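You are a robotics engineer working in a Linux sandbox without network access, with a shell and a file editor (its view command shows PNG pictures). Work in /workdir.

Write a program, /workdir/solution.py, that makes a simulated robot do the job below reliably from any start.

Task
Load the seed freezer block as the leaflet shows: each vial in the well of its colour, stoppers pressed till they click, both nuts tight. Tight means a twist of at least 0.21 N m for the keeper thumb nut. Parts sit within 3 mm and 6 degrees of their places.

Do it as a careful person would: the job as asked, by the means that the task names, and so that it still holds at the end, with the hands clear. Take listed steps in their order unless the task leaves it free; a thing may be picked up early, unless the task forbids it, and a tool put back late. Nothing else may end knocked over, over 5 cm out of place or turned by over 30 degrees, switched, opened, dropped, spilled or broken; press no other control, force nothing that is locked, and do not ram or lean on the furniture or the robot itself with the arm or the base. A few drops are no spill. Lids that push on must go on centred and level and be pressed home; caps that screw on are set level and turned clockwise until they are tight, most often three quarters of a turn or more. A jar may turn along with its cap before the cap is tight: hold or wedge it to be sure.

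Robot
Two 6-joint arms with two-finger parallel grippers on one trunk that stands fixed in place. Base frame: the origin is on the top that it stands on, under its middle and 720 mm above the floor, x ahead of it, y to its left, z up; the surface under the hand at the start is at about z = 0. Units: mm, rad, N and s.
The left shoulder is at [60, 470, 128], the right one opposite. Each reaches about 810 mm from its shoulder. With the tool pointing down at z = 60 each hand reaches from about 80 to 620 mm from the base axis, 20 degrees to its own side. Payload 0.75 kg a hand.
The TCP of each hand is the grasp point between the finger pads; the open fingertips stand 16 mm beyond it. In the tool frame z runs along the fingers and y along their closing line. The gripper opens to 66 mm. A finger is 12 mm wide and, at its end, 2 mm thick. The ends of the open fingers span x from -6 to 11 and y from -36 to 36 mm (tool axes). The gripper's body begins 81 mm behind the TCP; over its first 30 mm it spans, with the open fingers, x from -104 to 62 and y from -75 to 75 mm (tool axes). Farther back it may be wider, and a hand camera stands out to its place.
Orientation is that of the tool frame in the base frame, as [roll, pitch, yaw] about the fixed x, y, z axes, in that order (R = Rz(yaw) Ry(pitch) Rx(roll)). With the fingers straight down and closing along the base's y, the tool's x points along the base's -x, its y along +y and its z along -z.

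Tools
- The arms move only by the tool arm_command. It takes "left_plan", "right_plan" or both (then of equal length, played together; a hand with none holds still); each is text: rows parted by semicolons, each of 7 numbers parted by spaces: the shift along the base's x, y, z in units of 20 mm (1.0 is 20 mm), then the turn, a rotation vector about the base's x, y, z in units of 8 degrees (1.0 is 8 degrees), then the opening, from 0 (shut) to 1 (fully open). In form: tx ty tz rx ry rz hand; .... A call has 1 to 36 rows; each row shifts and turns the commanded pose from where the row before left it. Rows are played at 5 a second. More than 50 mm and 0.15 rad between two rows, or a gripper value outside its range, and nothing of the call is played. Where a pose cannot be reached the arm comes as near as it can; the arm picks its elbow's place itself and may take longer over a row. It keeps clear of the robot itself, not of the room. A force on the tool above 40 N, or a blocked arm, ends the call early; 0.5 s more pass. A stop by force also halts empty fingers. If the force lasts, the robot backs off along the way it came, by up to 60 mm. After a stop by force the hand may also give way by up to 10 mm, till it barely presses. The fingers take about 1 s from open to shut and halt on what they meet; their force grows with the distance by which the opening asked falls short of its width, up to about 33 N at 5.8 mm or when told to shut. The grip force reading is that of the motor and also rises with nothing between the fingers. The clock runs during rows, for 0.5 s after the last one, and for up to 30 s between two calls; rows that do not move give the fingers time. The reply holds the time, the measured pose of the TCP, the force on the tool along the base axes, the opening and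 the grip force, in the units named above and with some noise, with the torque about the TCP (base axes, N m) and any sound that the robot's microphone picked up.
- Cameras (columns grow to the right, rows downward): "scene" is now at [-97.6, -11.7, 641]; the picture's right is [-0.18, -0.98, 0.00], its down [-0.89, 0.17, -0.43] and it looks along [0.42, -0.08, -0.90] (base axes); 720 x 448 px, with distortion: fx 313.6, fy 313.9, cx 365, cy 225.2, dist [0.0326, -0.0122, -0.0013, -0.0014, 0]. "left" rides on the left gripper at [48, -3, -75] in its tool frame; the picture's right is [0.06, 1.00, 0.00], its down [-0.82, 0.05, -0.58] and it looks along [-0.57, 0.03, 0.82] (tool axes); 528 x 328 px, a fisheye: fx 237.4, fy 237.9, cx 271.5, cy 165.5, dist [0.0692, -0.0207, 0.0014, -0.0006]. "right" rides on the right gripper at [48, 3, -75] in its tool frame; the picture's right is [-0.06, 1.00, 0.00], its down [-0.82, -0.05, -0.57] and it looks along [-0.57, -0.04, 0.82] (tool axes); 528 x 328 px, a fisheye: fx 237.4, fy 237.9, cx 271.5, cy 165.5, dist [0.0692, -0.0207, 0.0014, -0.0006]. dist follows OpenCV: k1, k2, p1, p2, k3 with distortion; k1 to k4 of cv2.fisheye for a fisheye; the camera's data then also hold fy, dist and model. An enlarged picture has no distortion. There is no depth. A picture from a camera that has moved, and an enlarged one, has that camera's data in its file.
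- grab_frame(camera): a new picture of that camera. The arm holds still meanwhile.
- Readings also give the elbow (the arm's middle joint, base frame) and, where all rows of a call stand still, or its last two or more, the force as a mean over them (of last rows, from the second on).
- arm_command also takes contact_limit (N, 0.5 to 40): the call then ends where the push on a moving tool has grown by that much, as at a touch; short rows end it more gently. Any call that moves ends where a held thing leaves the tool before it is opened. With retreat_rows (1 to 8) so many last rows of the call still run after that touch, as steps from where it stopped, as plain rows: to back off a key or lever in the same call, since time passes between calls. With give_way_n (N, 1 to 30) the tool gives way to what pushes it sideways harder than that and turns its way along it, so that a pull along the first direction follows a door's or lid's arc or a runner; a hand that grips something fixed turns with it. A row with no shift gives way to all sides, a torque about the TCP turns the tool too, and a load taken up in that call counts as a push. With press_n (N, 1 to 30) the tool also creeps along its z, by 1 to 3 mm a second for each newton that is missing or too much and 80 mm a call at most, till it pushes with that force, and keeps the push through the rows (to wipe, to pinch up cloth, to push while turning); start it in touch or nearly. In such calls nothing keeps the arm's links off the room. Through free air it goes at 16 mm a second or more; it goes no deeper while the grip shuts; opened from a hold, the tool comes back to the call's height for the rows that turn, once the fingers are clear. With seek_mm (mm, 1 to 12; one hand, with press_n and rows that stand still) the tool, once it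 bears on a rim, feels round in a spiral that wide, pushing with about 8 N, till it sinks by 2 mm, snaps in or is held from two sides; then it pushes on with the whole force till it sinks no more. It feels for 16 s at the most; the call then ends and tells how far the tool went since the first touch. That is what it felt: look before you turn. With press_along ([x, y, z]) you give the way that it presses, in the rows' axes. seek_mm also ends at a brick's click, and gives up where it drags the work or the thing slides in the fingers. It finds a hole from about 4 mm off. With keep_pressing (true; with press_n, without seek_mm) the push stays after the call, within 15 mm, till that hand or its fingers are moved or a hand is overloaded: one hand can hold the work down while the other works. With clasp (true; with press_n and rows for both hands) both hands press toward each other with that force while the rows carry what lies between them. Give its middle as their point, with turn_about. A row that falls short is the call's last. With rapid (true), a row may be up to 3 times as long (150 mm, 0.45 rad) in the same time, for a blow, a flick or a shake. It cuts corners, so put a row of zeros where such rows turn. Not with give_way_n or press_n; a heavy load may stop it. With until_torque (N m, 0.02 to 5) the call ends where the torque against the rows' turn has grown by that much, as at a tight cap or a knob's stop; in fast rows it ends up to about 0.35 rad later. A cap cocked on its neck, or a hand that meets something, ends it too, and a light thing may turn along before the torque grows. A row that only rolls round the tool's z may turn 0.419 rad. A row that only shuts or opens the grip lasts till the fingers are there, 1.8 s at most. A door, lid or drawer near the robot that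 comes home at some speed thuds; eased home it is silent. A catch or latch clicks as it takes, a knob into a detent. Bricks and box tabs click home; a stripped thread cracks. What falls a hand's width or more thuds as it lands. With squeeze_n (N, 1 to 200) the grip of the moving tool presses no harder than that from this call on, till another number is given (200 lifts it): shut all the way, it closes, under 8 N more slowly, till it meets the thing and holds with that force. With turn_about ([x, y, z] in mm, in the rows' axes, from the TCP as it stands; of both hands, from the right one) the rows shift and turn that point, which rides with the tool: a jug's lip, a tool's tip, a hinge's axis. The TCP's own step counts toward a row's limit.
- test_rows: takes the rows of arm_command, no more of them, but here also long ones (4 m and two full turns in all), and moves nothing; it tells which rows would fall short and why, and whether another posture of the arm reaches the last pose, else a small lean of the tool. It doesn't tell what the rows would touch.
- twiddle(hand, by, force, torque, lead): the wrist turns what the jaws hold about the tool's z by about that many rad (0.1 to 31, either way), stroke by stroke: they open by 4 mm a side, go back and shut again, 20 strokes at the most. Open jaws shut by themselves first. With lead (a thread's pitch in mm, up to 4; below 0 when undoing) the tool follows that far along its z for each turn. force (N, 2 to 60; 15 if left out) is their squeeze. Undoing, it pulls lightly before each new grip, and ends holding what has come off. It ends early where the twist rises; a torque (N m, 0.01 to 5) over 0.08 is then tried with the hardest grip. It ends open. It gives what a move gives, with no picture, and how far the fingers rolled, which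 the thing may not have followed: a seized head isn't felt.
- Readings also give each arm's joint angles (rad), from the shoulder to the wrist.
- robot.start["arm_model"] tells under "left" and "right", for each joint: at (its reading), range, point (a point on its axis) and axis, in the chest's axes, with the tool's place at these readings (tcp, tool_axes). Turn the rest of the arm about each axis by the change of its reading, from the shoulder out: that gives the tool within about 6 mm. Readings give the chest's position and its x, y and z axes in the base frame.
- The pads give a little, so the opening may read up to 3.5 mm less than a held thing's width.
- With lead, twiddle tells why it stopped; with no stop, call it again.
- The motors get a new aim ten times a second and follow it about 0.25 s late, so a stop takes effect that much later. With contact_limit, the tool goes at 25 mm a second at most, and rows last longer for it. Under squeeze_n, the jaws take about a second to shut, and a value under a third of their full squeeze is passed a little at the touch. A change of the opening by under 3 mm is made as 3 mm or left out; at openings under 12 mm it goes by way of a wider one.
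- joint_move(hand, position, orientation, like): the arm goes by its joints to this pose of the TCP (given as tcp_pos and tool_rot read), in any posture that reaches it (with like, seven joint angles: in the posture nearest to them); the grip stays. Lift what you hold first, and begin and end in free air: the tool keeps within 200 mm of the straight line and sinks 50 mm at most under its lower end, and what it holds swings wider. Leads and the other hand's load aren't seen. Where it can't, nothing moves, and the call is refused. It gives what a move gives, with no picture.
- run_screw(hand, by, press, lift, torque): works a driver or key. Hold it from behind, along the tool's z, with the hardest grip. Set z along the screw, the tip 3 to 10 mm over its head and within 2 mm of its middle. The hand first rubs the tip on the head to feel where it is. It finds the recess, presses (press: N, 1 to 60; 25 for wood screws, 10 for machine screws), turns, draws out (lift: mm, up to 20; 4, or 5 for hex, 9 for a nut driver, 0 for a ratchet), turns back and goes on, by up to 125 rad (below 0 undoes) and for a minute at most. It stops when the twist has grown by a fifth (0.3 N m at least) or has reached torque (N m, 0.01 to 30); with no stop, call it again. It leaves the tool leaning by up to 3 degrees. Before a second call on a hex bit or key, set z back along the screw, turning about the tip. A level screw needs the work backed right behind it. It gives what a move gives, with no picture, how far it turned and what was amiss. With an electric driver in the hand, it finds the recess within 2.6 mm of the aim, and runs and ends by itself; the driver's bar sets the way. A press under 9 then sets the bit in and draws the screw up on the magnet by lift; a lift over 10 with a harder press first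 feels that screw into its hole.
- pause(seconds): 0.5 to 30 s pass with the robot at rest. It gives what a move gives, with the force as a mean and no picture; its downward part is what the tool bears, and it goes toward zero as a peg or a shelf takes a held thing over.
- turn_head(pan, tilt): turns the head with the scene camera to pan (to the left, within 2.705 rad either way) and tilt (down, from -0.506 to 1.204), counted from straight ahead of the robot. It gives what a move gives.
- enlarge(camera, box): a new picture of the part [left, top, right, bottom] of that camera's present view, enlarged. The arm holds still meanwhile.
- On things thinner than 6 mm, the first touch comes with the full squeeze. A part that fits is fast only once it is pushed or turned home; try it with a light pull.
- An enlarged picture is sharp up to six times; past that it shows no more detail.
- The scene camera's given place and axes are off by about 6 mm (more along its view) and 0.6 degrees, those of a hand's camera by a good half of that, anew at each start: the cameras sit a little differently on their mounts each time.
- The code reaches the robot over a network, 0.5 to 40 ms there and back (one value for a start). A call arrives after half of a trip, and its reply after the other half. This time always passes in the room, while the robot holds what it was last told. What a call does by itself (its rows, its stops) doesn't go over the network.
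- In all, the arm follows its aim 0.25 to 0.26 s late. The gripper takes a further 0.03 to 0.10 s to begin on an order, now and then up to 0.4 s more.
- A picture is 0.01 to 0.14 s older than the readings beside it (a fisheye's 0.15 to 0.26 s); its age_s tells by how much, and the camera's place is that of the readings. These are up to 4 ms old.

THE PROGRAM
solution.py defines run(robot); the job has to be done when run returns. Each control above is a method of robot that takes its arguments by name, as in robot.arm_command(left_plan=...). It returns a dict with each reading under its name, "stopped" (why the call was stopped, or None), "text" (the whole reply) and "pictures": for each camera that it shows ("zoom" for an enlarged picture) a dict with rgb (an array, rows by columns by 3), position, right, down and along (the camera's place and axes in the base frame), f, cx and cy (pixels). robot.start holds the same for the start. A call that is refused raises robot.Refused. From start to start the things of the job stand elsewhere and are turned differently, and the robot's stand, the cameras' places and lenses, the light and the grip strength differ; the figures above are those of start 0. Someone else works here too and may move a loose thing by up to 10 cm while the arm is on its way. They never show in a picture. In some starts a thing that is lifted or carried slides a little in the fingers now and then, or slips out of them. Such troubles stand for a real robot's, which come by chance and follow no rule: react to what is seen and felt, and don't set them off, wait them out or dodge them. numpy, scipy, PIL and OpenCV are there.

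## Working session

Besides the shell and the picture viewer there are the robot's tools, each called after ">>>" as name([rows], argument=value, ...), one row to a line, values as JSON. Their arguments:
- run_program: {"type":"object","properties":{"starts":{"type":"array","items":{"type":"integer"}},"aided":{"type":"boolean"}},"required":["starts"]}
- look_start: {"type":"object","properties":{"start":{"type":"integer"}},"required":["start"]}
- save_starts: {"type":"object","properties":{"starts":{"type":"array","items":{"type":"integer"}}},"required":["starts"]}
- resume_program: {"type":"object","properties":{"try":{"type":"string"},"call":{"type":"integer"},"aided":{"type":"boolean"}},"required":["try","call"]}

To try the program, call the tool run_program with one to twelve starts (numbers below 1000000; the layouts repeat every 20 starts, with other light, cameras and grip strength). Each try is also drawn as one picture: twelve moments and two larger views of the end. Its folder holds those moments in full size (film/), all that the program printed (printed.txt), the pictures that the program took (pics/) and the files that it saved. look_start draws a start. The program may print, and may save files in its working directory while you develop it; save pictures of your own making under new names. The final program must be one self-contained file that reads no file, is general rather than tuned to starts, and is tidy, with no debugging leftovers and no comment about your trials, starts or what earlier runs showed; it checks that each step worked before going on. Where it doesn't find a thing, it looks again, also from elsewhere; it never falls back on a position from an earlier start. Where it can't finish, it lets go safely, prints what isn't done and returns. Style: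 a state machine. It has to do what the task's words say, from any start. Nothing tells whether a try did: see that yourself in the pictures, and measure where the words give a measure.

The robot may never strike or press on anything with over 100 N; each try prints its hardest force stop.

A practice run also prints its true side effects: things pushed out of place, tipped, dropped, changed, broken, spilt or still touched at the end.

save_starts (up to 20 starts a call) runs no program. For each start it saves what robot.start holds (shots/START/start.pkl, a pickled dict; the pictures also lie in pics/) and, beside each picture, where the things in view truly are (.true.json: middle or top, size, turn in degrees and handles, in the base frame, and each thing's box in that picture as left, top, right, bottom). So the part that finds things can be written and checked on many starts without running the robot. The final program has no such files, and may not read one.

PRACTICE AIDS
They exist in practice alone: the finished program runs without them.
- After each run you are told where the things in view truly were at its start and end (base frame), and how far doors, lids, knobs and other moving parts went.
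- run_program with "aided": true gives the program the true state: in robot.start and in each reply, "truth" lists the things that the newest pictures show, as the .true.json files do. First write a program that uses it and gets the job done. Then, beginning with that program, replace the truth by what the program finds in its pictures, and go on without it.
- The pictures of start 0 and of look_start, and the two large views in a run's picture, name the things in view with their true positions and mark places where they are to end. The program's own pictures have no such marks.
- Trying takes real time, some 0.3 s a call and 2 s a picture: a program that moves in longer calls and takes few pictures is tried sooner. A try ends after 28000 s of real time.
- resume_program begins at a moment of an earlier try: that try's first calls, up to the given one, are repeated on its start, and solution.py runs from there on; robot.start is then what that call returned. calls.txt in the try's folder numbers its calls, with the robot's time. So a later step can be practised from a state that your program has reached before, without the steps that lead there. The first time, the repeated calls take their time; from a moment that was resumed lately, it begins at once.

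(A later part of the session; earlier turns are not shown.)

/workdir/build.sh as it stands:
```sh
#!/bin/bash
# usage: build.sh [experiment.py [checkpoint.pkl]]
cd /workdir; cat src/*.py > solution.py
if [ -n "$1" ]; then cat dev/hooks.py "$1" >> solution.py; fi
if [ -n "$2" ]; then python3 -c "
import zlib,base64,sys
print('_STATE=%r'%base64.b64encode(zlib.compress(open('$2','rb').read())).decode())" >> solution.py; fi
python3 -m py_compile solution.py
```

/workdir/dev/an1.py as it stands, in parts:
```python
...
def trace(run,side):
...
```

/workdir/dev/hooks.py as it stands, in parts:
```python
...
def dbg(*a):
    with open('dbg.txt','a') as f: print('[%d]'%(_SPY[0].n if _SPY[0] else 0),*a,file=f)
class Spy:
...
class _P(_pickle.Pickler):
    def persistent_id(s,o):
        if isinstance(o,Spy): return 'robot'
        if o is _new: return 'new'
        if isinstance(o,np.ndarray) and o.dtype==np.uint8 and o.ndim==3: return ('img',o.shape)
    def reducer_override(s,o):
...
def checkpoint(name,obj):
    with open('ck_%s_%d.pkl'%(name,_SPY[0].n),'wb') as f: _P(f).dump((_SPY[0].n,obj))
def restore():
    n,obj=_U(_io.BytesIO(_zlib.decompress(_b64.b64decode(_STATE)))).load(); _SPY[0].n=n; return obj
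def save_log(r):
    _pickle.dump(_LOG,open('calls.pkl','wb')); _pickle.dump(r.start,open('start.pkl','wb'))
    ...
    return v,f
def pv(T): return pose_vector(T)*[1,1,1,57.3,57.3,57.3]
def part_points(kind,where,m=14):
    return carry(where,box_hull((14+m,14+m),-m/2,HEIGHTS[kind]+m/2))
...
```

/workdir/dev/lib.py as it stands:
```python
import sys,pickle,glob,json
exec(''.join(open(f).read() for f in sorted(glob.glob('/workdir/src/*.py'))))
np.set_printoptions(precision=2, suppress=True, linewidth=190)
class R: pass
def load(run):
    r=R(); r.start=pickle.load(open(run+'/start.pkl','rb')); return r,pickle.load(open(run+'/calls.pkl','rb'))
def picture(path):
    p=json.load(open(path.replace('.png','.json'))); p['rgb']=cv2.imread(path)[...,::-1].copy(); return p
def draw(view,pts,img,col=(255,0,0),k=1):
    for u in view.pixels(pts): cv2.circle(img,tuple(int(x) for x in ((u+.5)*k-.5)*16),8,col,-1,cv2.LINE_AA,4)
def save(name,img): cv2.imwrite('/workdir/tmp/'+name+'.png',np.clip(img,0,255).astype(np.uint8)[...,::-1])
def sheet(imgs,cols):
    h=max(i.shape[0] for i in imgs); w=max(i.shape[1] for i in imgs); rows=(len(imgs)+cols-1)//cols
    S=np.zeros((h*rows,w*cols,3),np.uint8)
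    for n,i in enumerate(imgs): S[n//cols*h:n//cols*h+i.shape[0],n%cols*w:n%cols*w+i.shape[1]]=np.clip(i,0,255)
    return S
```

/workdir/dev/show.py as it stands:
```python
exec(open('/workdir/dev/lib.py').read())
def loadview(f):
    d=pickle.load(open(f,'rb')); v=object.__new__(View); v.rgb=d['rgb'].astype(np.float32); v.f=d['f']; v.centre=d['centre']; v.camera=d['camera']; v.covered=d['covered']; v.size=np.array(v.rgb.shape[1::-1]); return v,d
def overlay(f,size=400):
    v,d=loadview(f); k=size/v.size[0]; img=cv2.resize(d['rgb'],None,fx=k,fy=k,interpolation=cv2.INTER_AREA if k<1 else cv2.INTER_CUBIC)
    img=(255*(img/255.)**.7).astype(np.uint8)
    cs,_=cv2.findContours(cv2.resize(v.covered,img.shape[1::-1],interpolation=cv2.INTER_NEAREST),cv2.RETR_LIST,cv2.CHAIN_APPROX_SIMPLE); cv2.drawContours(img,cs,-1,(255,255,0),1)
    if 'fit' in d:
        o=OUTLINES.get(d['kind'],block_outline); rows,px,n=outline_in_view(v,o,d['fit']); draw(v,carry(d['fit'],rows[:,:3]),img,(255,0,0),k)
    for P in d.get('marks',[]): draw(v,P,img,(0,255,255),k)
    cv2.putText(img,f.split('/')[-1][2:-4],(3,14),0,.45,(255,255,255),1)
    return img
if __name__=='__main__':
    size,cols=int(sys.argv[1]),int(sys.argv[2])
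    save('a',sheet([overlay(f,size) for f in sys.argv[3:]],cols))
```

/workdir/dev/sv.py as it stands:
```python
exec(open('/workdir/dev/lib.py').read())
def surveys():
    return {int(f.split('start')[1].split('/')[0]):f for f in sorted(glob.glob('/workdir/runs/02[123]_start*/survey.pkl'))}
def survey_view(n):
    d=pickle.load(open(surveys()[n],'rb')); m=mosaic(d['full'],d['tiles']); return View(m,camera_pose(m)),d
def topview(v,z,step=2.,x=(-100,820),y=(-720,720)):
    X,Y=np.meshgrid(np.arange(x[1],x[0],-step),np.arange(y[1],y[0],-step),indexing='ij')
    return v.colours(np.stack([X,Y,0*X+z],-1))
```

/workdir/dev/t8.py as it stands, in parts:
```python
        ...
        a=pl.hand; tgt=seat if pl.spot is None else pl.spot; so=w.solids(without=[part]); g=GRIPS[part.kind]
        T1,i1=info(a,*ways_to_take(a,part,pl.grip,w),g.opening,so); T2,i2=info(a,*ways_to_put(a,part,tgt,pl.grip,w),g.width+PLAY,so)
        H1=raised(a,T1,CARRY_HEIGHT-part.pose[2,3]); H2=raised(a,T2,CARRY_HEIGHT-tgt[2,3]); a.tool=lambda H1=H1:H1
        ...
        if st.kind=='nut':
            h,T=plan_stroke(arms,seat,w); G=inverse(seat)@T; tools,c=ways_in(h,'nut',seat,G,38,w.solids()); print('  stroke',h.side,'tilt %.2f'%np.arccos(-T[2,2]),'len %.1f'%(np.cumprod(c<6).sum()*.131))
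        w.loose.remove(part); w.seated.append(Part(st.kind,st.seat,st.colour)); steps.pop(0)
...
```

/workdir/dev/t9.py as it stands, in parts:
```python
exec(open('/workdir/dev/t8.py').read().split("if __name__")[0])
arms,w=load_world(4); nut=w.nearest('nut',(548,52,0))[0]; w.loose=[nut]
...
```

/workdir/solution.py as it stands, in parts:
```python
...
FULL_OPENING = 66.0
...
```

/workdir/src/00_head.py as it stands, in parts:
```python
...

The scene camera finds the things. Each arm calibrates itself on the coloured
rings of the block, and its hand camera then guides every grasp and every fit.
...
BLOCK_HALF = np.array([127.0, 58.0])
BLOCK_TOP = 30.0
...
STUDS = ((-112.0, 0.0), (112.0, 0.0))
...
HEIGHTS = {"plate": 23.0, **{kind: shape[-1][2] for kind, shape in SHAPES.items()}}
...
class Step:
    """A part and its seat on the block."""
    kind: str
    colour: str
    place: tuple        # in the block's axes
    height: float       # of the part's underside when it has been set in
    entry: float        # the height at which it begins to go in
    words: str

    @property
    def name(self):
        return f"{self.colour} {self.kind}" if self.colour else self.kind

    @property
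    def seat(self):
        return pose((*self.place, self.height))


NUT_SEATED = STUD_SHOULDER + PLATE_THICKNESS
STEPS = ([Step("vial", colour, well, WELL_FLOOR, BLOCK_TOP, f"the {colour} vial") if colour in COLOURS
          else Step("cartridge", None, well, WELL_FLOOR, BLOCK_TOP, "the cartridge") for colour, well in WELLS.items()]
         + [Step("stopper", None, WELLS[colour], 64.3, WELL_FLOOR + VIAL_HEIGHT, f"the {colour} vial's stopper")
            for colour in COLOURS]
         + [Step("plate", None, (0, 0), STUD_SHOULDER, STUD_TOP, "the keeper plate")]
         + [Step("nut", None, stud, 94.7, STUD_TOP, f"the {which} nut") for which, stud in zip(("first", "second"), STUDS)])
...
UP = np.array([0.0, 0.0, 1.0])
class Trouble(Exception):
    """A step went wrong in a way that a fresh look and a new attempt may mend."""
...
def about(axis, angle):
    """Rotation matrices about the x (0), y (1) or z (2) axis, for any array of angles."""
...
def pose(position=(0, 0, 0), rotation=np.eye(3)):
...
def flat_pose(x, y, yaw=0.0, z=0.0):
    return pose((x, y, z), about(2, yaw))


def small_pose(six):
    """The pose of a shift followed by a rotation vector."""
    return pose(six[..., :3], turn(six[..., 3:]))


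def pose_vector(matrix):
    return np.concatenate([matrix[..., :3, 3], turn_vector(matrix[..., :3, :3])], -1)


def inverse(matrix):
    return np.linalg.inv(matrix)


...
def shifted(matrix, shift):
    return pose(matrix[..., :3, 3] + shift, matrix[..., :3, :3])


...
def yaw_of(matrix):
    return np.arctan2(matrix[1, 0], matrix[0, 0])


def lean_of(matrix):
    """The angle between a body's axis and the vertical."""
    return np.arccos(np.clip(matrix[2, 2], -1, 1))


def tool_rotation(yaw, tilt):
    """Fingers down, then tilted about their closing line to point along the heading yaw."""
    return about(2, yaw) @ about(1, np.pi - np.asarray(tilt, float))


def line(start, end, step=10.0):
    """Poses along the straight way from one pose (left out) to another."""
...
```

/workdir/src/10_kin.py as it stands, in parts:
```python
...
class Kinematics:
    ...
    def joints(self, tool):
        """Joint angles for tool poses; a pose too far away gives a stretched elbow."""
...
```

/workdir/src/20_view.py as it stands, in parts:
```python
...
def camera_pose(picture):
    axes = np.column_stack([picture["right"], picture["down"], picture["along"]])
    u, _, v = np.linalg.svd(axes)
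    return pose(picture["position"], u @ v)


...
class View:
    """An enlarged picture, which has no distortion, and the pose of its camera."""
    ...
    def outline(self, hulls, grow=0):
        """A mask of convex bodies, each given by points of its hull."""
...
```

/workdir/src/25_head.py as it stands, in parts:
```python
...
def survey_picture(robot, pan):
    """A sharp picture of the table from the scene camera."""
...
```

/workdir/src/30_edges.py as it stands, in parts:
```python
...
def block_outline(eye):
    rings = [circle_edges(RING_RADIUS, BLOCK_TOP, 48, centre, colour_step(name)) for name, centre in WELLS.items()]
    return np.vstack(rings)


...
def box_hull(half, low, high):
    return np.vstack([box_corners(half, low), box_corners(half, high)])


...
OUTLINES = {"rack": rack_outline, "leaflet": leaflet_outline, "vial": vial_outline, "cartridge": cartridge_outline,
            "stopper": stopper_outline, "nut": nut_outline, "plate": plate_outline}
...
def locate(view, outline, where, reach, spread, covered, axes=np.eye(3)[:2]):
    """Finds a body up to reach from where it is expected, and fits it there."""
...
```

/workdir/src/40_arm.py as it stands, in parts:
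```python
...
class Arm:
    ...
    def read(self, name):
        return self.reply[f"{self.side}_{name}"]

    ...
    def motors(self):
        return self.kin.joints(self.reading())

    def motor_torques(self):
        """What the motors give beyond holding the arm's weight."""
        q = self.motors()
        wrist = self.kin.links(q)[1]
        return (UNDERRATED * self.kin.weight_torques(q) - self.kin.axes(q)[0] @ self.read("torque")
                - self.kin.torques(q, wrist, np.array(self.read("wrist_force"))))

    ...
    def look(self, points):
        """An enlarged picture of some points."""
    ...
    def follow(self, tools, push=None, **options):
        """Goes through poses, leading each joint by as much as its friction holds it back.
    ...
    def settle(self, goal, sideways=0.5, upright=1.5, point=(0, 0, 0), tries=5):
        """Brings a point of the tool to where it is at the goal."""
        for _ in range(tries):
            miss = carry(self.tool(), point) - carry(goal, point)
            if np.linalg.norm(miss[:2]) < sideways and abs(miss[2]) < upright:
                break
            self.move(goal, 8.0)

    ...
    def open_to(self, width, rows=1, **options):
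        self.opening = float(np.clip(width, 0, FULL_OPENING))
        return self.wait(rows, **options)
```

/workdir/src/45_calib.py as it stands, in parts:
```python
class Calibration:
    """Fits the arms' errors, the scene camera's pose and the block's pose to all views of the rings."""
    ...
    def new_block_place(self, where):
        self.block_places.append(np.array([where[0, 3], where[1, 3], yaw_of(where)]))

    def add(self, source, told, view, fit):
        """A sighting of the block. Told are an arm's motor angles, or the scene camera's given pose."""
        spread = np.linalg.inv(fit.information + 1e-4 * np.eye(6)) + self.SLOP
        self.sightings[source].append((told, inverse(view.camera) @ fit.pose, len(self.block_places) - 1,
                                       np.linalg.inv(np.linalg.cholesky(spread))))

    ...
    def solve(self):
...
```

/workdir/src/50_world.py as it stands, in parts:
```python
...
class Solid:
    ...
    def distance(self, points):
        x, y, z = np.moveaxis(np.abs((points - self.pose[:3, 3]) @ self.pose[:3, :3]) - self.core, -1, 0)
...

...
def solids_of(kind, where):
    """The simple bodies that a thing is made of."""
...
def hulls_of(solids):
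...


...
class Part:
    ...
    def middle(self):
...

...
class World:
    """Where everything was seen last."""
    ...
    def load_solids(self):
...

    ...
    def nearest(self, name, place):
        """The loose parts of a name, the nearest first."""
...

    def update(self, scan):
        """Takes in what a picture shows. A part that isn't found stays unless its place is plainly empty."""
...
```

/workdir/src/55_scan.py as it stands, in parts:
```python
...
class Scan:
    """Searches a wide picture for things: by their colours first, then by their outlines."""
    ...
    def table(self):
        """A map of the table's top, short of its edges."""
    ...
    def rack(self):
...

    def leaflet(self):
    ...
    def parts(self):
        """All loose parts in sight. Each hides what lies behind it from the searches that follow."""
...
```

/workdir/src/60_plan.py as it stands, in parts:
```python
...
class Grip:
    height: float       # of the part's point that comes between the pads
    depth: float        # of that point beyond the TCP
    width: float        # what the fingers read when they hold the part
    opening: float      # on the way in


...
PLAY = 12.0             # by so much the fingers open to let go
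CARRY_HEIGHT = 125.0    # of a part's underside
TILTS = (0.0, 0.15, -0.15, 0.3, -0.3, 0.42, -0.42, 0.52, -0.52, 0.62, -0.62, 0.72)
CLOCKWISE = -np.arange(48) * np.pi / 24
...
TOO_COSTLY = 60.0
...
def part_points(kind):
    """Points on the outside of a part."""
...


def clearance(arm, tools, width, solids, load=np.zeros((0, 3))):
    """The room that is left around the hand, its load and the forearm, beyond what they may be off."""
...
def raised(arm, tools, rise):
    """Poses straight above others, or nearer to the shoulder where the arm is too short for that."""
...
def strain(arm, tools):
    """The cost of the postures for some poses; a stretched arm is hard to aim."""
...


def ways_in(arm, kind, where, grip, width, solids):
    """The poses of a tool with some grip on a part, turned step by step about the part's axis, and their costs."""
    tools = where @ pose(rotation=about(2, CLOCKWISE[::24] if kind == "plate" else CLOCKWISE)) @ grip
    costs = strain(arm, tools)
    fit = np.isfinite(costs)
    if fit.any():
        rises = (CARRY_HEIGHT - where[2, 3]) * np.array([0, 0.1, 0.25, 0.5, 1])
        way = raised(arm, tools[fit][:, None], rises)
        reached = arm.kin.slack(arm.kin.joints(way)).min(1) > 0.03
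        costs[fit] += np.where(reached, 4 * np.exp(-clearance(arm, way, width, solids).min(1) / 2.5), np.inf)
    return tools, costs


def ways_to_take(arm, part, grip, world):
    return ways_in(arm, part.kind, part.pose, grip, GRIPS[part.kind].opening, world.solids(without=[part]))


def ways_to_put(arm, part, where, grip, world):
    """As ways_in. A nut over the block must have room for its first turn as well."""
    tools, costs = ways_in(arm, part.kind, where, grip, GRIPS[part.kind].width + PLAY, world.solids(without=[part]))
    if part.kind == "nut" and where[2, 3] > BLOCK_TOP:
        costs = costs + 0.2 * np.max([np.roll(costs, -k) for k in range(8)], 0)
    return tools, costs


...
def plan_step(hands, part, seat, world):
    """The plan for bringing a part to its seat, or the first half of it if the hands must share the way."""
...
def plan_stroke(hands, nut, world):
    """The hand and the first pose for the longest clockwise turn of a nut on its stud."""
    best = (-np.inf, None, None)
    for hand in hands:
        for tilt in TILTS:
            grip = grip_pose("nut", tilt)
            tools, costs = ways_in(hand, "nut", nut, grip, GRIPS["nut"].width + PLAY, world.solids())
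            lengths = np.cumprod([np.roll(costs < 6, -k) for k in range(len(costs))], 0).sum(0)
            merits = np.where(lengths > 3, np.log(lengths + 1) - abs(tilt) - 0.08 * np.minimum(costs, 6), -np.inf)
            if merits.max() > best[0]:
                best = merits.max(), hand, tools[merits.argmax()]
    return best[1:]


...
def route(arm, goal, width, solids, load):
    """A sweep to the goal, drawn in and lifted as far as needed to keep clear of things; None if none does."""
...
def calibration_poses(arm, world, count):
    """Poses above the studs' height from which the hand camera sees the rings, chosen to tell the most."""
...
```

```bash
cd /workdir && python3 - <<'E'
p='src/60_plan.py'; s=open(p).read()
a=s.index('    opening: float      # on'); b=s.index('CARRY_HEIGHT =')
s=s[:a]+'''
    @property
    def opening(self):
        return self.width + 13


GRIPS = {"vial": Grip(46, 6, 22.6), "cartridge": Grip(54, 6, 22.6), "stopper": Grip(14, 8.5, 23.8),
         "nut": Grip(11, 10.5, 26.2), "plate": Grip(17, 9, 13.0)}
'''+s[b:]
s=s.replace('''def ways_in(arm, kind, where, grip, width, solids):''','''def ways_in(arm, kind, where, grip, solids):''')
s=s.replace("clearance(arm, way, width, solids).min(1) / 2.5), np.inf)","clearance(arm, way, GRIPS[kind].opening, solids).min(1) / 2.5), np.inf)")
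s=s.replace('''        costs[fit] += np.where(reached, 4 * np.exp(-clearance(arm, way, GRIPS[kind].opening, solids).min(1) / 2.5), np.inf)
''','''        room = clearance(arm, way, GRIPS[kind].opening, solids).min(1)
        costs[fit] += np.where(reached, 4 * np.exp(-room / 2.5), np.inf)
''')
s=s.replace("grip, GRIPS[part.kind].opening, world","grip, world").replace("grip, GRIPS[part.kind].width + PLAY, world","grip, world").replace('grip, GRIPS["nut"].width + PLAY, world','grip, world')
open(p,'w').write(s)
p='dev/t8.py'; s=open(p).read()
s=s.replace("g.width+PLAY","g.opening").replace("seat,G,38,w","seat,G,w")
open(p,'w').write(s)
E
cat > src/70_hand.py <<'E'


# ---------------------------------------------------------------- the hands

def levelled(where):
    return flat_pose(where[0, 3], where[1, 3], yaw_of(where), where[2, 3])


def apart(one, other):
    """How far two poses are apart, seen from above."""
    return np.linalg.norm((one - other)[:2, 3])


class Hand(Arm):
    """An arm that finds its way among the things, and sees and holds parts."""

    def __init__(self, robot, side):
        super().__init__(robot, side)
        self.world = None
        self.part = None        # what it holds
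        self.held = None        # the pose of that in the tool's axes

    def load(self):
        return self.tool() @ self.held

    def aim_at(self, target):
        """The tool pose that has the held part at a pose, turned about its axis as it is now."""
        yaw = yaw_of(inverse(target) @ self.load())
        if self.part.kind == "plate":
            yaw = np.pi * np.round(yaw / np.pi)
        return target @ flat_pose(0, 0, yaw) @ inverse(self.held)

    # motion

    def go(self, tools, **options):
        stopped = self.follow(tools, **options)
        if stopped:
            raise Trouble(f"the {self.side} arm was stopped: {stopped}")

    def travel(self, goal):
        load = carry(self.held, part_points(self.part.kind)) if self.part else np.zeros((0, 3))
        tools = route(self, goal, self.opening, self.world.solids(), load)
        if tools is None:
            raise Trouble(f"the {self.side} arm finds no free way")
        self.go(tools)

    def go_above(self, tool, rise):
        """Goes up or down over a pose, slowly where it is near."""
        ends = np.sqrt(np.maximum([self.tool()[2, 3] - tool[2, 3], rise], 0) + 4)
        rises = np.linspace(*ends, int(abs(ends[1] - ends[0]) / 1.1) + 2)[1:] ** 2 - 4
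        self.go(raised(self, tool, rises))

    def lift(self):
        tool = self.tool()
        lowest = carry(self.load(), part_points(self.part.kind))[:, 2].min() if self.part else tool[2, 3] - 20
        if lowest < CARRY_HEIGHT - 8:
            self.go_above(tool, CARRY_HEIGHT - lowest)

    def park(self):
        rest = pose(self.kin.shoulder + [230, 0, 100], tool_rotation(0, 0))
        if apart(self.tool(), rest) > 20:
            self.lift()
            self.travel(rest)

    def shut(self, kind):
        """Shuts the fingers. Tells whether they have met something of a part's width."""
        self.open_to(0, 2)
        return self.grips(kind)

    def grips(self, kind):
        return abs(self.read("grip_width") - GRIPS[kind].width) < 3

    def let_go(self, kind):
        self.open_to(GRIPS[kind].opening, 2)
        self.part = self.held = None

    # sight

    def hidden(self, view, points, solids):
        """A mask of the fingers and of those solids that stand before some points."""
        rays = points + np.linspace(0.03, 0.9, 30)[:, None, None] * (view.eye - points)
        return view.covered | view.outline(hulls_of(s for s in solids if s.distance(rays).min() < 2), 3)

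    def scan(self, place, reach):
        """Looks for loose parts around a place."""
        view = self.look(place * [1, 1, 0] + box_hull((reach, reach), 0, 70))
        self.world.update(Scan(view, self.world, place, reach))

    def find(self, kind, where, reach, solids):
        """Where a part that stands near a pose is exactly; None if it isn't there."""
        points = carry(where, part_points(kind))
        view = self.look(np.vstack([points + shift for shift in box_hull((reach + 6, reach + 6), -3, 6)]))
        covered = self.hidden(view, points[::3], solids)
        spread = [reach, reach, 2.5, 0.005, 0.005, 0.04 if kind == "plate" else 0.001]
        fit = locate(view, OUTLINES[kind], where, reach, spread, covered)
        fit = fit_outline(view, OUTLINES[kind], fit.pose, spread, covered, 4)
        return levelled(fit.pose) if fit.share > 0.55 and fit.count > 30 else None

    def sight_load(self):
        """Measures how the part lies between the fingers."""
        kind, where = self.part.kind, self.load()
        if not self.grips(kind):
            raise Trouble(f"the {self.part.name} has slipped")
        points = carry(where, part_points(kind))
        view = self.look(np.vstack([points + shift for shift in box_hull((12, 12), -12, 12)]))
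        spread, plane = [3, 3, 3, 0.05, 0.05, 0.04 if kind == "plate" else 0.001], self.tool()[:3, [0, 2]].T
        fit = locate(view, OUTLINES[kind], where, 5, spread, view.covered, plane)
        fit = fit_outline(view, OUTLINES[kind], fit.pose, spread, view.covered, 4)
        if fit.share < 0.55:
            raise Trouble(f"the {self.part.name} isn't seen in the hand")
        self.held = inverse(self.tool()) @ fit.pose

    def sight_block(self, reach, spread):
        block = self.world.block
        view = self.look(carry(block, box_hull(BLOCK_HALF + reach, BLOCK_TOP, BLOCK_TOP + 20)))
        solids = self.world.load_solids() + [solid for part in self.world.loose for solid in part.solids()]
        if self.part:
            solids += solids_of(self.part.kind, self.load())
        covered = self.hidden(view, carry(block, block_outline(view.eye)[::6, :3]), solids)
        fit = locate(view, block_outline, block, reach, spread, covered)
        return view, fit_outline(view, block_outline, fit.pose, spread, covered, 4)

    def find_block(self):
        """The block's pose as this hand sees it from where it is."""
        for reach in (4, 25):
            _, fit = self.sight_block(reach, [reach, reach, 2, 0.004, 0.004, 0.004 * reach])
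            if fit.share > 0.55 and fit.count > 40:
                self.world.places["block"] = flat_pose(*fit.pose[:2, 3], yaw_of(fit.pose))
                return fit.pose
        raise Trouble("the block isn't where it was")
E
cat > src/80_job.py <<'E'


# ---------------------------------------------------------------- the job

PECKS = np.array([(0, 0), (0, 0), (1, 0), (-1, 0), (0, 1), (0, -1), (1.4, 1.4), (-1.4, -1.4), (-1.4, 1.4), (1.4, -1.4)])
PRESS_FORCES = (6, 10, 14, 18, 21, 24, 27)
NUT_PITCH = 1.0
NUT_TWIST = 0.43        # as the wrist's motor reads it; twice what is asked
MOST_TROUBLES = 8       # in one step


class Job:
    """The state machine. Each state is a method that returns the name of the next."""

    def __init__(self, robot):
        self.robot = robot
        self.hands = [Hand(robot, side) for side in ("left", "right")]
        self.world = World(self.hands)
        for hand in self.hands:
            hand.world = self.world
        self.calibration = Calibration(self.hands)
        self.steps = list(STEPS)
        self.plan = None
        self.goal = None        # the tool pose for the grasp or the fit that comes next
        self.troubles = 0
        self.turned = 0.0       # of the nut in hand

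    def run(self):
        state = "get_ready"
        while state:
            try:
                state = getattr(self, state)()
            except (Trouble, self.robot.Refused) as trouble:
                self.troubles += 1
                print(f"While fitting {self.step.words}: {trouble}")
                if state == "give_up":
                    return
                state = "recover" if self.troubles < MOST_TROUBLES else "give_up"

    @property
    def step(self):
        return self.steps[0]

    @property
    def hand(self):
        return self.plan.hand

    @property
    def seat(self):
        return self.world.block @ self.step.seat

    # getting to know the table

    def scene_view(self, picture):
        return View(picture, camera_pose(picture) @ small_pose(self.calibration.scene_error))

    def find_block(self, view):
        where = Scan(view, self.world).block()
        fit = where is not None and locate(view, block_outline, where, 8, [10, 10, 10, 0.03, 0.03, 0.05], view.covered)
        return fit if fit and fit.share > 0.4 else None

    def map_table(self, view):
        scan = Scan(view, self.world)
        self.world.table = scan.table()
        found = {"rack": scan.rack(), "leaflet": scan.leaflet()}
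        self.world.places.update({name: where for name, where in found.items() if where is not None})
        self.world.loose = []
        self.world.update(scan)

    def get_ready(self):
        for hand in self.hands:
            hand.park()
        for pan in (0.0, 0.4, -0.4):
            picture = survey_picture(self.robot, pan)
            view = self.scene_view(picture)
            fit = self.find_block(view)
            if fit:
                break
        else:
            raise Trouble("the block isn't to be seen")
        self.calibration.new_block_place(fit.pose)
        self.calibration.add("scene", camera_pose(picture), view, fit)
        self.calibration.solve()
        self.world.places["block"] = self.calibration.block
        self.map_table(self.scene_view(picture))
        self.picture = picture
        return "calibrate"

    def calibrate(self):
        for hand in self.hands:
            for tool in calibration_poses(hand, self.world, 8):
                hand.travel(tool)
                reach = 40 if len(self.calibration.sightings[hand]) < 3 else 15
                view, fit = hand.sight_block(reach, [10, 10, 10, 0.07, 0.07, 0.07])
                if fit.share > 0.7 and fit.count > 120:
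                    self.calibration.add(hand, hand.motors(), view, fit)
                    self.calibration.solve()
                    self.world.places["block"] = self.calibration.block
            hand.park()
            if len(self.calibration.sightings[hand]) < 5:
                raise Trouble(f"the {hand.side} hand's camera hasn't seen the block well enough")
        self.map_table(self.scene_view(self.picture))
        return "choose"

    def survey(self, pan=0.0):
        for hand in self.hands:
            hand.park()
        view = self.scene_view(survey_picture(self.robot, pan))
        fit = self.find_block(view)
        if fit and (apart(fit.pose, self.world.block) > 4 or abs(yaw_of(inverse(fit.pose) @ self.world.block)) > 0.03):
            self.world.places["block"] = flat_pose(*fit.pose[:2, 3], yaw_of(fit.pose))
        self.world.update(Scan(view, self.world))
        return "choose"

    def search(self):
        """Looks for a missing part with the scene camera turned aside, then with the hands' cameras."""
        for pan in (0.0, 0.4, -0.4):
            self.survey(pan)
            if self.candidates():
                return "choose"
        raise Trouble(f"no {self.step.name} is to be seen")

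    # taking a part

    def candidates(self):
        return self.world.nearest(self.step.name, self.seat[:3, 3])

    def choose(self):
        if not self.steps:
            return "finish"
        if not self.candidates():
            return "search"
        self.plan = min((plan_step(self.hands, part, self.seat, self.world) for part in self.candidates()[:2]),
                        key=lambda plan: plan.cost)
        if self.plan.cost > TOO_COSTLY:
            raise Trouble(f"neither hand can move the {self.step.name}")
        for hand in self.hands:
            if hand is not self.hand:
                hand.park()
        return "approach"

    def cheapest(self, tools, costs):
        """Of some poses, the best for the hand as it stands."""
        if costs.min() > TOO_COSTLY:
            raise Trouble(f"the {self.hand.side} hand has no room")
        turns = np.abs(self.hand.kin.joints(tools)[:, 5] - self.hand.motors()[5])
        return tools[np.argmin(costs + 0.1 * turns)]

    def approach(self):
        hand, part = self.hand, self.plan.part
        self.goal = self.cheapest(*ways_to_take(hand, part, self.plan.grip, self.world))
        hand.lift()
        hand.opening = FULL_OPENING
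        hand.travel(raised(hand, self.goal, CARRY_HEIGHT))
        hand.scan(part.middle, 160 if part.kind == "plate" else 110)
        seen = self.world.nearest(part.name, part.middle)
        if not seen or apart(seen[0].pose, part.pose) > 10:
            self.troubles += 0.25
            return "choose"
        self.plan.part = seen[0]
        goal = self.cheapest(*ways_to_take(hand, seen[0], self.plan.grip, self.world))
        if np.linalg.norm(pose_vector(inverse(goal) @ self.goal)[3:]) > 0.2:
            hand.travel(raised(hand, goal, CARRY_HEIGHT))
        self.goal = goal
        return "grasp"

    def follow_part(self, reach):
        """Looks at the part to be taken and aims the grasp anew. Returns how far it was off."""
        part = self.plan.part
        where = self.hand.find(part.kind, part.pose, reach, self.world.solids(without=[part, "rack"]))
        if where is None:
            self.world.loose.remove(part)
            raise Trouble(f"the {part.name} isn't where it was")
        off, self.goal, part.pose = apart(where, part.pose), where @ inverse(levelled(part.pose)) @ self.goal, where
        return off

    def grasp(self):
        hand, part = self.hand, self.plan.part
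        grip = GRIPS[part.kind]
        hand.opening = grip.opening
        hand.go_above(self.goal, HEIGHTS[part.kind] - grip.height + 26)
        if not any(self.follow_part(12) < 3 for _ in range(4)):
            raise Trouble(f"the {part.name} is moving")
        hand.go_above(self.goal, 2)
        for _ in range(3):
            hand.settle(self.goal, 1.0, 1.2)
            if self.follow_part(5) < 1.2:
                break
        if not hand.shut(part.kind):
            raise Trouble(f"the fingers have missed the {part.name}")
        self.world.loose.remove(part)
        hand.part, hand.held = part, inverse(hand.tool()) @ part.pose
        hand.lift()
        hand.sight_load()
        return "carry"

    # putting it in its place

    def carry(self):
        hand, spot = self.hand, self.plan.spot
        target = self.seat if spot is None else spot
        hand.lift()
        self.goal = self.cheapest(*ways_to_put(hand, hand.part, target, inverse(hand.held), self.world))
        hand.travel(raised(hand, self.goal, CARRY_HEIGHT - target[2, 3]))
        hand.sight_load()
        return "insert" if spot is None else "set_down"

    def bear_down(self, target):
        """Lowers the held part till it rests at a pose."""
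        hand = self.hand
        for force in (1.5, 3.5, 6):
            hand.go(line(hand.tool(), hand.aim_at(shifted(target, -UP)), 3), push=-force * UP)
            if hand.load()[2, 3] < target[2, 3] + 1:
                break

    def set_down(self):
        hand, spot, part = self.hand, self.plan.spot, self.hand.part
        hand.go_above(hand.aim_at(spot), 8)
        self.bear_down(shifted(spot, -1.5 * UP))
        part.pose = flat_pose(*hand.load()[:2, 3], yaw_of(hand.load()))
        hand.let_go(part.kind)
        self.world.loose.append(part)
        hand.lift()
        return "choose"

    def gone_in(self, block):
        """Whether the held part is below its entry; of the plate, both ends."""
        ends = [(*stud, 0) for stud in STUDS] if self.step.kind == "plate" else [(0, 0, 0)]
        return carry(inverse(block) @ self.hand.load(), ends)[:, 2].max() < self.step.entry - 2.7

    def insert(self):
        hand, step = self.hand, self.step
        depth = step.entry - step.height
        hand.sounds = ""
        hand.go_above(hand.aim_at(self.seat), depth + 13)
        for number, peck in enumerate(PECKS * (1 if step.kind in ("nut", "plate") else 1.8)):
            if number < 2:
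                block = hand.find_block()
                hand.sight_load()
            seat = block @ step.seat @ flat_pose(*peck)
            hand.settle(hand.aim_at(shifted(seat, (depth + 3.5) * UP)), 0.55, 1.5, hand.held[:3, 3])
            for deep, force in ((min(depth, 7), 0.5), (min(depth + 1.5, 9), 2.5)):
                hand.go(line(hand.tool(), hand.aim_at(shifted(seat, (depth - deep) * UP)), 2.5), push=-force * UP)
                if self.gone_in(block):
                    break
            hand.sight_load()
            if self.gone_in(block):
                self.bear_down(block @ step.seat)
                self.turned = 0.0
                return {"stopper": "press", "nut": "turn_nut"}.get(step.kind, "release")
            hand.go_above(hand.tool(), 11)
        raise Trouble(f"the {step.name} doesn't go in")

    def press(self):
        hand = self.hand
        aim = hand.tool()
        for force in PRESS_FORCES:
            if "snap" in hand.sounds:
                break
            hand.press(shifted(aim, (hand.tool() - aim)[2, 3] * UP), force)
        hand.follow([hand.tool()], push=0 * UP)
        if "snap" not in hand.sounds:
            print("no click")
        return "release"

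    def stroke(self, angles):
        """Poses that turn the held nut clockwise by some angles, as far as the arm can follow."""
        hand = self.hand
        nut = pose(hand.load()[:3, 3])
        tools = nut @ pose(np.outer(angles, -UP) * NUT_PITCH / (2 * np.pi), about(2, -angles)) @ inverse(nut) @ hand.tool()
        free = (strain(hand, tools) < 6) & (clearance(hand, shifted(tools, 5 * UP), GRIPS["nut"].width, self.world.solids()) > 0)
        return tools[:np.cumprod(free).sum()]

    def turn_nut(self):
        hand = self.hand
        tools, before = self.stroke(-CLOCKWISE[1:]), hand.tool()
        stopped = len(tools) and hand.follow(tools, push=-UP, until_torque=0.15)
        self.turned += len(tools) * -CLOCKWISE[1]
        if stopped and hand.load()[2, 3] < NUT_SEATED + 2:
            return "tighten"
        if self.turned > 60:
            raise Trouble("the nut doesn't run down")
        return "regrip"

    def regrip(self):
        hand, part, nut = self.hand, self.hand.part, pose(self.hand.load()[:3, 3])
        hand.let_go("nut")
        hand.go_above(hand.tool(), 22)
        self.plan.hand, self.goal = plan_stroke(self.hands, shifted(nut, (self.step.height - nut[2, 3]) * UP), self.world)
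        self.goal = shifted(self.goal, (nut[2, 3] - self.step.height) * UP)
        if self.hand is not hand:
            hand.park()
            hand = self.hand
            hand.opening = GRIPS["nut"].opening
        hand.travel(raised(hand, self.goal, 22))
        where = hand.find("nut", nut, 6, [])
        if where is None:
            raise Trouble("the nut isn't on its stud")
        self.goal = shifted(self.goal, (where - nut)[:3, 3])
        hand.go_above(self.goal, 1)
        hand.settle(self.goal, 0.7, 1.0)
        if not hand.shut("nut"):
            raise Trouble("the fingers have missed the nut")
        hand.part, hand.held = part, inverse(hand.tool()) @ where
        return "turn_nut"

    def tighten(self):
        hand, twists = self.hand, [0.0]
        for tool in self.stroke(np.arange(1, 20) * 0.04):
            hand.follow([tool], push=0 * UP)
            twists.append(hand.motor_torques()[5] / -tool[2, 2])
            if np.mean(twists[-2:]) > NUT_TWIST:
                return "release"
        return "regrip"

    def release(self):
        hand, step = self.hand, self.step
        hand.let_go(step.kind)
        hand.go_above(hand.tool(), HEIGHTS[step.kind] - GRIPS[step.kind].height + 26)
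        return "check"

    def check(self):
        hand, step = self.hand, self.step
        home = pose((*step.place, NUT_SEATED if step.kind == "nut" else step.height))
        where = hand.find(step.kind, self.world.block @ home, 5, self.world.load_solids() * (step.kind not in ("stopper", "nut", "plate")))
        if where is None or np.abs(carry(inverse(self.world.block @ home), where[:3, 3])).max() > 4:
            raise Trouble(f"the {step.name} isn't in its place")
        self.world.seated.append(Part(step.kind, home, step.colour))
        self.steps.pop(0)
        self.troubles = 0
        return "choose"

    # ends

    def recover(self):
        return "give_up"

    def give_up(self):
        print("Not done:", ", ".join(step.words for step in self.steps))

    def finish(self):
        for hand in self.hands:
            hand.park()
        print("The block is loaded.")


def run(robot):
    Job(robot).run()
E
cat > dev/trace.py <<'E'
# ---- tracing of the state machine (development only)
import traceback as _tb
_KEEP=[True]
def _truth(name,near):
    L=[t for t in (_SPY[0].truth or []) if name in t['name']]
    if not L: return None
    t=min(L,key=lambda t:np.linalg.norm(np.array(t['centre'][:2])-near[:2])); return np.array(t['centre']),t['yaw'],t['tilt']
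def _small(view):
    ok,b=cv2.imencode('.jpg',np.clip(view.rgb,0,255).astype(np.uint8),[1,93]); return b
def keep(name,view,**k):
    _pickle.dump(dict(f=view.f,centre=view.centre,camera=view.camera,jpg=_small(view),covered=cv2.imencode('.png',k.pop('covered',view.covered))[1],**k),open('v_%04d_%s.pkl'%(_SPY[0].n,name),'wb'))
_LAST={}
def _wrap(cls,name,after):
    f=getattr(cls,name)
    def g(s,*a,**k):
        _LAST.pop('fit',None); pre=_LAST['pre']=dict(held=getattr(s,'held',None))
        try: r=f(s,*a,**k)
        except Trouble: after(s,'TROUBLE',pre,*a,**k); raise
        after(s,r,pre,*a,**k); return r
    setattr(cls,name,g)
_fo=fit_outline
def fit_outline(view,outline,where,spread,covered,*a,**k):
    f=_fo(view,outline,where,spread,covered,*a,**k); _LAST['fit']=(view,f,covered); return f
def _a_find(s,r,pre,kind,where,reach,solids):
    v,f,c=_LAST['fit']; t=_truth(kind,f.pose[:3,3])
    dbg('  find',kind,'off',pv(inverse(where)@f.pose)[[0,1,2,5]],'at',f.pose[:3,3],'%.2f'%f.share,f.count,'' if t is None else 'truth %s'%(t,),'NONE' if r is None else '')
    keep('find',v,where=where,fit=f.pose,kind=kind,covered=c,tool=s.tool(),width=s.read('grip_width'))
def _a_load(s,r,pre):
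    if 'fit' not in _LAST: return
    v,f,c=_LAST['fit']; H=inverse(s.tool())@f.pose
    dbg('  load',s.part.kind,'chg',pv(inverse(pre['held'])@H),'grip pt',carry(H,GRIPS[s.part.kind].height*UP),'lean %.1f'%np.degrees(lean_of(f.pose)),'z %.1f'%f.pose[2,3],'%.2f'%f.share,f.count,'w',s.read('grip_width'))
    keep('load',v,where=s.tool()@pre['held'],fit=f.pose,kind=s.part.kind,covered=c,tool=s.tool(),width=s.read('grip_width'))
def _a_block(s,r,pre,reach,spread):
    v,f,c=_LAST['fit']; dbg('  block',s.side,reach,pv(inverse(s.world.block)@f.pose),'%.2f'%f.share,f.count)
    keep('block',v,where=s.world.block,fit=f.pose,kind='block',covered=c,tool=s.tool(),width=s.read('grip_width'))
def _a_settle(s,r,pre,goal,sideways=0,upright=0,point=(0,0,0)): dbg('  settled',carry(s.tool(),point)-carry(goal,point),'q',s.motors())
def _a_press(s,r,pre,tool,force): dbg('  press',force,'F',s.read('wrist_force'),'at',(s.load() if s.part else s.tool())[:3,3],s.sounds)
_wrap(Hand,'find',_a_find); _wrap(Hand,'sight_load',_a_load); _wrap(Hand,'sight_block',_a_block); _wrap(Hand,'settle',_a_settle); _wrap(Hand,'press',_a_press)
_fl=Hand.follow
def _follow(s,tools,push=None,**k):
    r=_fl(s,tools,push,**k)
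    if push is not None: dbg('  push',np.array(push)[2],len(tools),'miss',s.tool()[:3,3]-tools[-1][:3,3],'load',s.load()[:3,3] if s.part else '','F',s.read('wrist_force'),'tq %.2f q6 %.2f'%(s.motor_torques()[5],s.motors()[5]),s.sounds)
    return r
Hand.follow=_follow
_up=World.update
def _update(w,scan):
    old=list(w.loose); _up(w,scan); out=[]
    for p in w.loose:
        if p in old: continue
        d=min([apart(p.pose,o.pose) for o in old if o.name==p.name]+[999]); t=_truth(p.kind,p.middle)
        out.append('%s%s d%.0f%s'%(p.name,p.middle[:2].round(),d,'' if t is None else ' e%.0f'%np.linalg.norm(t[0][:2]-p.middle[:2])))
    gone=['%s%s'%(o.name,o.middle[:2].round()) for o in old if o not in w.loose and min([apart(p.pose,o.pose) for p in w.loose if o.name==p.name]+[999])>20]
    dbg('  scan',len(old),'->',len(w.loose),'; '.join(out),'GONE' if gone else '',*gone)
    keep('scan',scan.view,marks=[carry(p.pose,part_points(p.kind)) for p in w.loose],world=(w.places,[(p.kind,p.pose,p.colour) for p in old],[(p.kind,p.pose,p.colour) for p in w.seated]),window=scan.window)
World.update=_update
def _state(name):
    f=getattr(Job,name)
    def g(s,*a):
        if not a:
            s.state=name
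            if name in('choose','recover','regrip','insert','grasp'): checkpoint(name,s)
            dbg('==',name,s.steps[0].words if s.steps else '','t=%.0f'%_SPY[0].t,'cpu %.0f'%_time.process_time(),'real %.0f'%(_time.time()-_T0))
            if globals().get('_STOP') and _STOP(s,name): raise SystemExit
        try: r=f(s,*a)
        except Trouble as e: dbg('TROUBLE',e); raise
        if name=='choose' and r=='approach': p=s.plan; dbg('  plan',p.hand.side,'%.1f'%p.cost,'tilt %.2f'%np.arctan2(p.grip[0,2],-p.grip[2,2]),p.part.middle,'' if p.spot is None else 'SPOT %s'%p.spot[:2,3])
        return r
    setattr(Job,name,g)
import inspect as _inspect, re as _re
for _n in STATES: 
    if hasattr(Job,_n): _state(_n)
_T0=_time.time()
def run(robot):
    robot=Spy(robot)
    try:
        if _STATE:
            job=restore(); st=job.state
            for h in job.hands:
                if 'left_tcp_pos' in robot.start: h.reply=robot.start
            _first=Job.get_ready; Job.get_ready=lambda s:(setattr(Job,'get_ready',_first),st)[1]
            job.run()
        else: Job(robot).run()
    except SystemExit: pass
    except Exception: dbg(_tb.format_exc()); print(_tb.format_exc()[-600:])
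    save_log(robot)
E
sed -i '1a STATES="get_ready calibrate survey search choose approach grasp carry set_down insert press press_tips turn_nut regrip tighten release check recover give_up finish".split()' dev/trace.py
python3 - <<'E'
p='/workdir/dev/show.py'; s=open(p).read()
s=s.replace("d=pickle.load(open(f,'rb')); v=","d=pickle.load(open(f,'rb'))\n    if 'jpg' in d: d['rgb']=cv2.imdecode(d['jpg'],1); d['covered']=cv2.imdecode(d['covered'],0)\n    v=")
open(p,'w').write(s)
E
./build.sh dev/trace.py && python3 dev/t8.py 4 38
```

```text
== 4 calib [8, 8]
  the red vial's stopper       left 17.8 tilt -0.52 take c14.5 e1.24 cl-3 put c1.1 e1.42 cl4 [604. 253.]  
  the keeper plate             right 3.1 tilt 0.00 take c0.0 e1.06 cl31 put c0.0 e1.29 cl29 [ 558. -352.] RELAY [174. -12.] 
  the first nut                left 29.8 tilt 0.62 take c25.9 e0.77 cl-4 put c0.8 e1.23 cl5 [548.  52.]  
  stroke left tilt 0.42 len 2.0
  stroke left tilt 0.00 len 5.6
  4s
== 38 calib [8, 8]
  stroke left tilt 0.00 len 5.5
  stroke right tilt 0.00 len 5.6
  2s
```

```bash
cd /workdir && python3 - <<'E'
p='dev/hooks.py'; s=open(p).read()
s=s.replace("o.dtype==np.uint8 and o.ndim==3: return ('img',o.shape)","o.ndim==3 and o.size>100000: return ('img',o.shape)")
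open(p,'w').write(s)
p='dev/trace.py'; s=open(p).read()
s=s.replace('''            for h in job.hands:
                if 'left_tcp_pos' in robot.start: h.reply=robot.start
''','')
open(p,'w').write(s)
E
./build.sh dev/trace.py
```

```text
(no output)
```

>>> run_program(starts=[1,3], aided=true)

```text
start 1: the program ran to its end; ended at 11 s after 13 calls; force stops 0; side effects: none; picture: runs/025_start1/film.png
truly, at the start (base frame, mm): seed freezer block middle [292.0, 41.0, 50.0], turned -79.0 degrees; seed vial middle [66.0, 309.0, 31.0], turned 163.0 degrees; seed vial middle [466.0, 238.0, 31.0], turned 131.0 degrees; seed vial middle [383.0, 329.0, 31.0], turned 84.0 degrees; seed vial middle [433.0, 141.0, 31.0], turned -2.0 degrees; seed vial middle [143.0, 160.0, 31.0], turned -109.0 degrees; seed vial middle [445.0, 187.0, 31.0], turned 68.0 degrees; seed vial middle [264.0, 487.0, 31.0], turned 171.0 degrees; silica gel cartridge middle [429.0, 66.0, 36.0], turned -144.0 degrees; keeper plate middle [431.0, -99.0, 12.0], turned 89.0 degrees; stopper middle [118.0, 72.0, 10.0], turned -9.0 degrees; stopper middle [289.0, -370.0, 10.0], turned 23.0 degrees; stopper middle [23.0, -311.0, 10.0], turned -18.0 degrees; stopper middle [289.0, -204.0, 10.0], turned -128.0 degrees; stopper middle [292.0, -307.0, 10.0], turned -174.0 degrees; stopper middle [129.0, -205.0, 10.0], turned 106.0 degrees
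truly, at the end (base frame, mm): seed freezer block middle [292.0, 41.0, 50.0], turned -79.0 degrees; seed vial middle [66.0, 309.0, 31.0], turned 163.0 degrees; seed vial middle [466.0, 238.0, 31.0], turned 131.0 degrees; seed vial middle [383.0, 329.0, 31.0], turned 84.0 degrees; seed vial middle [433.0, 141.0, 31.0], turned -2.0 degrees; seed vial middle [143.0, 160.0, 31.0], turned -109.0 degrees; seed vial middle [445.0, 187.0, 31.0], turned 68.0 degrees; seed vial middle [264.0, 487.0, 31.0], turned 171.0 degrees; silica gel cartridge middle [429.0, 66.0, 36.0], turned -144.0 degrees; keeper plate middle [431.0, -99.0, 12.0], turned 89.0 degrees; stopper middle [118.0, 72.0, 10.0], turned -9.0 degrees; stopper middle [289.0, -370.0, 10.0], turned 23.0 degrees; stopper middle [23.0, -311.0, 10.0], turned -18.0 degrees; stopper middle [289.0, -204.0, 10.0], turned -128.0 degrees; stopper middle [292.0, -307.0, 10.0], turned -174.0 degrees; stopper middle [129.0, -205.0, 10.0], turned 106.0 degrees
624, in get_ready
    self.map_table(self.scene_view(picture))
    ~~~~~~~~~~~~~~^^^^^^^^^^^^^^^^^^^^^^^^^^
  File "solution.py", line 1607, in map_table
    self.world.update(scan)
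    ~~~~~~~~~~~~~~~~~^^^^^^
  File "solution.py", line 2017, in _update
    keep('scan',scan.view,marks=[carry(p.pose,part_points(p.kind)) for p in w.loose],world=(w.places,[(p.kind,p.pose,p.colour) for p in old],[(p.kind,p.pose,p.colour) for p in w.seated]),window=scan.window)
                                              ~~~~~~~~~~~^^^^^^^^
TypeError: part_points() missing 1 required positional argument: 'where'

start 3: the program ran to its end; ended at 11 s after 13 calls; force stops 0; side effects: none; picture: runs/025_start3/film.png
truly, at the start (base frame, mm): seed freezer block middle [352.0, -22.0, 50.0], turned -90.0 degrees; seed vial middle [467.0, 6.0, 31.0], turned -61.0 degrees; seed vial middle [215.0, 108.0, 31.0], turned 15.0 degrees; seed vial middle [452.0, 54.0, 31.0], turned 159.0 degrees; seed vial middle [480.0, 313.0, 31.0], turned -131.0 degrees; seed vial middle [533.0, 92.0, 31.0], turned -122.0 degrees; seed vial middle [342.0, 412.0, 31.0], turned -45.0 degrees; seed vial middle [463.0, 103.0, 31.0], turned -162.0 degrees; silica gel cartridge middle [401.0, 142.0, 36.0], turned -140.0 degrees; keeper plate middle [453.0, -438.0, 12.0], turned -153.0 degrees; stopper middle [97.0, -317.0, 10.0], turned 45.0 degrees; stopper middle [154.0, -210.0, 10.0], turned 169.0 degrees; stopper middle [476.0, -104.0, 10.0], turned -88.0 degrees; stopper middle [325.0, -311.0, 10.0], turned -85.0 degrees; stopper middle [203.0, -328.0, 10.0], turned -179.0 degrees; stopper middle [250.0, -131.0, 10.0], turned -111.0 degrees
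truly, at the end (base frame, mm): seed freezer block middle [352.0, -22.0, 50.0], turned -90.0 degrees; seed vial middle [467.0, 6.0, 31.0], turned -61.0 degrees; seed vial middle [215.0, 108.0, 31.0], turned 15.0 degrees; seed vial middle [452.0, 54.0, 31.0], turned 159.0 degrees; seed vial middle [480.0, 313.0, 31.0], turned -131.0 degrees; seed vial middle [533.0, 92.0, 31.0], turned -122.0 degrees; seed vial middle [342.0, 412.0, 31.0], turned -45.0 degrees; seed vial middle [463.0, 103.0, 31.0], turned -162.0 degrees; silica gel cartridge middle [401.0, 142.0, 36.0], turned -140.0 degrees; keeper plate middle [453.0, -438.0, 12.0], turned -153.0 degrees; stopper middle [97.0, -317.0, 10.0], turned 45.0 degrees; stopper middle [154.0, -210.0, 10.0], turned 169.0 degrees; stopper middle [476.0, -104.0, 10.0], turned -88.0 degrees; stopper middle [325.0, -311.0, 10.0], turned -85.0 degrees; stopper middle [203.0, -328.0, 10.0], turned -179.0 degrees; stopper middle [250.0, -131.0, 10.0], turned -111.0 degrees
624, in get_ready
    self.map_table(self.scene_view(picture))
    ~~~~~~~~~~~~~~^^^^^^^^^^^^^^^^^^^^^^^^^^
  File "solution.py", line 1607, in map_table
    self.world.update(scan)
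    ~~~~~~~~~~~~~~~~~^^^^^^
  File "solution.py", line 2017, in _update
    keep('scan',scan.view,marks=[carry(p.pose,part_points(p.kind)) for p in w.loose],world=(w.places,[(p.kind,p.pose,p.colour) for p in old],[(p.kind,p.pose,p.colour) for p in w.seated]),window=scan.window)
                                              ~~~~~~~~~~~^^^^^^^^
TypeError: part_points() missing 1 required positional argument: 'where'
```

```bash
cd /workdir && cp dev/hooks.py dev/hooks_old.py && python3 - <<'E'
s=open('dev/hooks.py').read()
s=s[:s.index('def keep(')]+"def pv(T): return pose_vector(T)*[1,1,1,57.3,57.3,57.3]\n"
open('dev/hooks.py','w').write(s)
E
./build.sh dev/trace.py; rm -rf runs/025*; df -h /workdir | tail -1
```

```text
/dev/vda        252G  2.5G   79G   3% /
```

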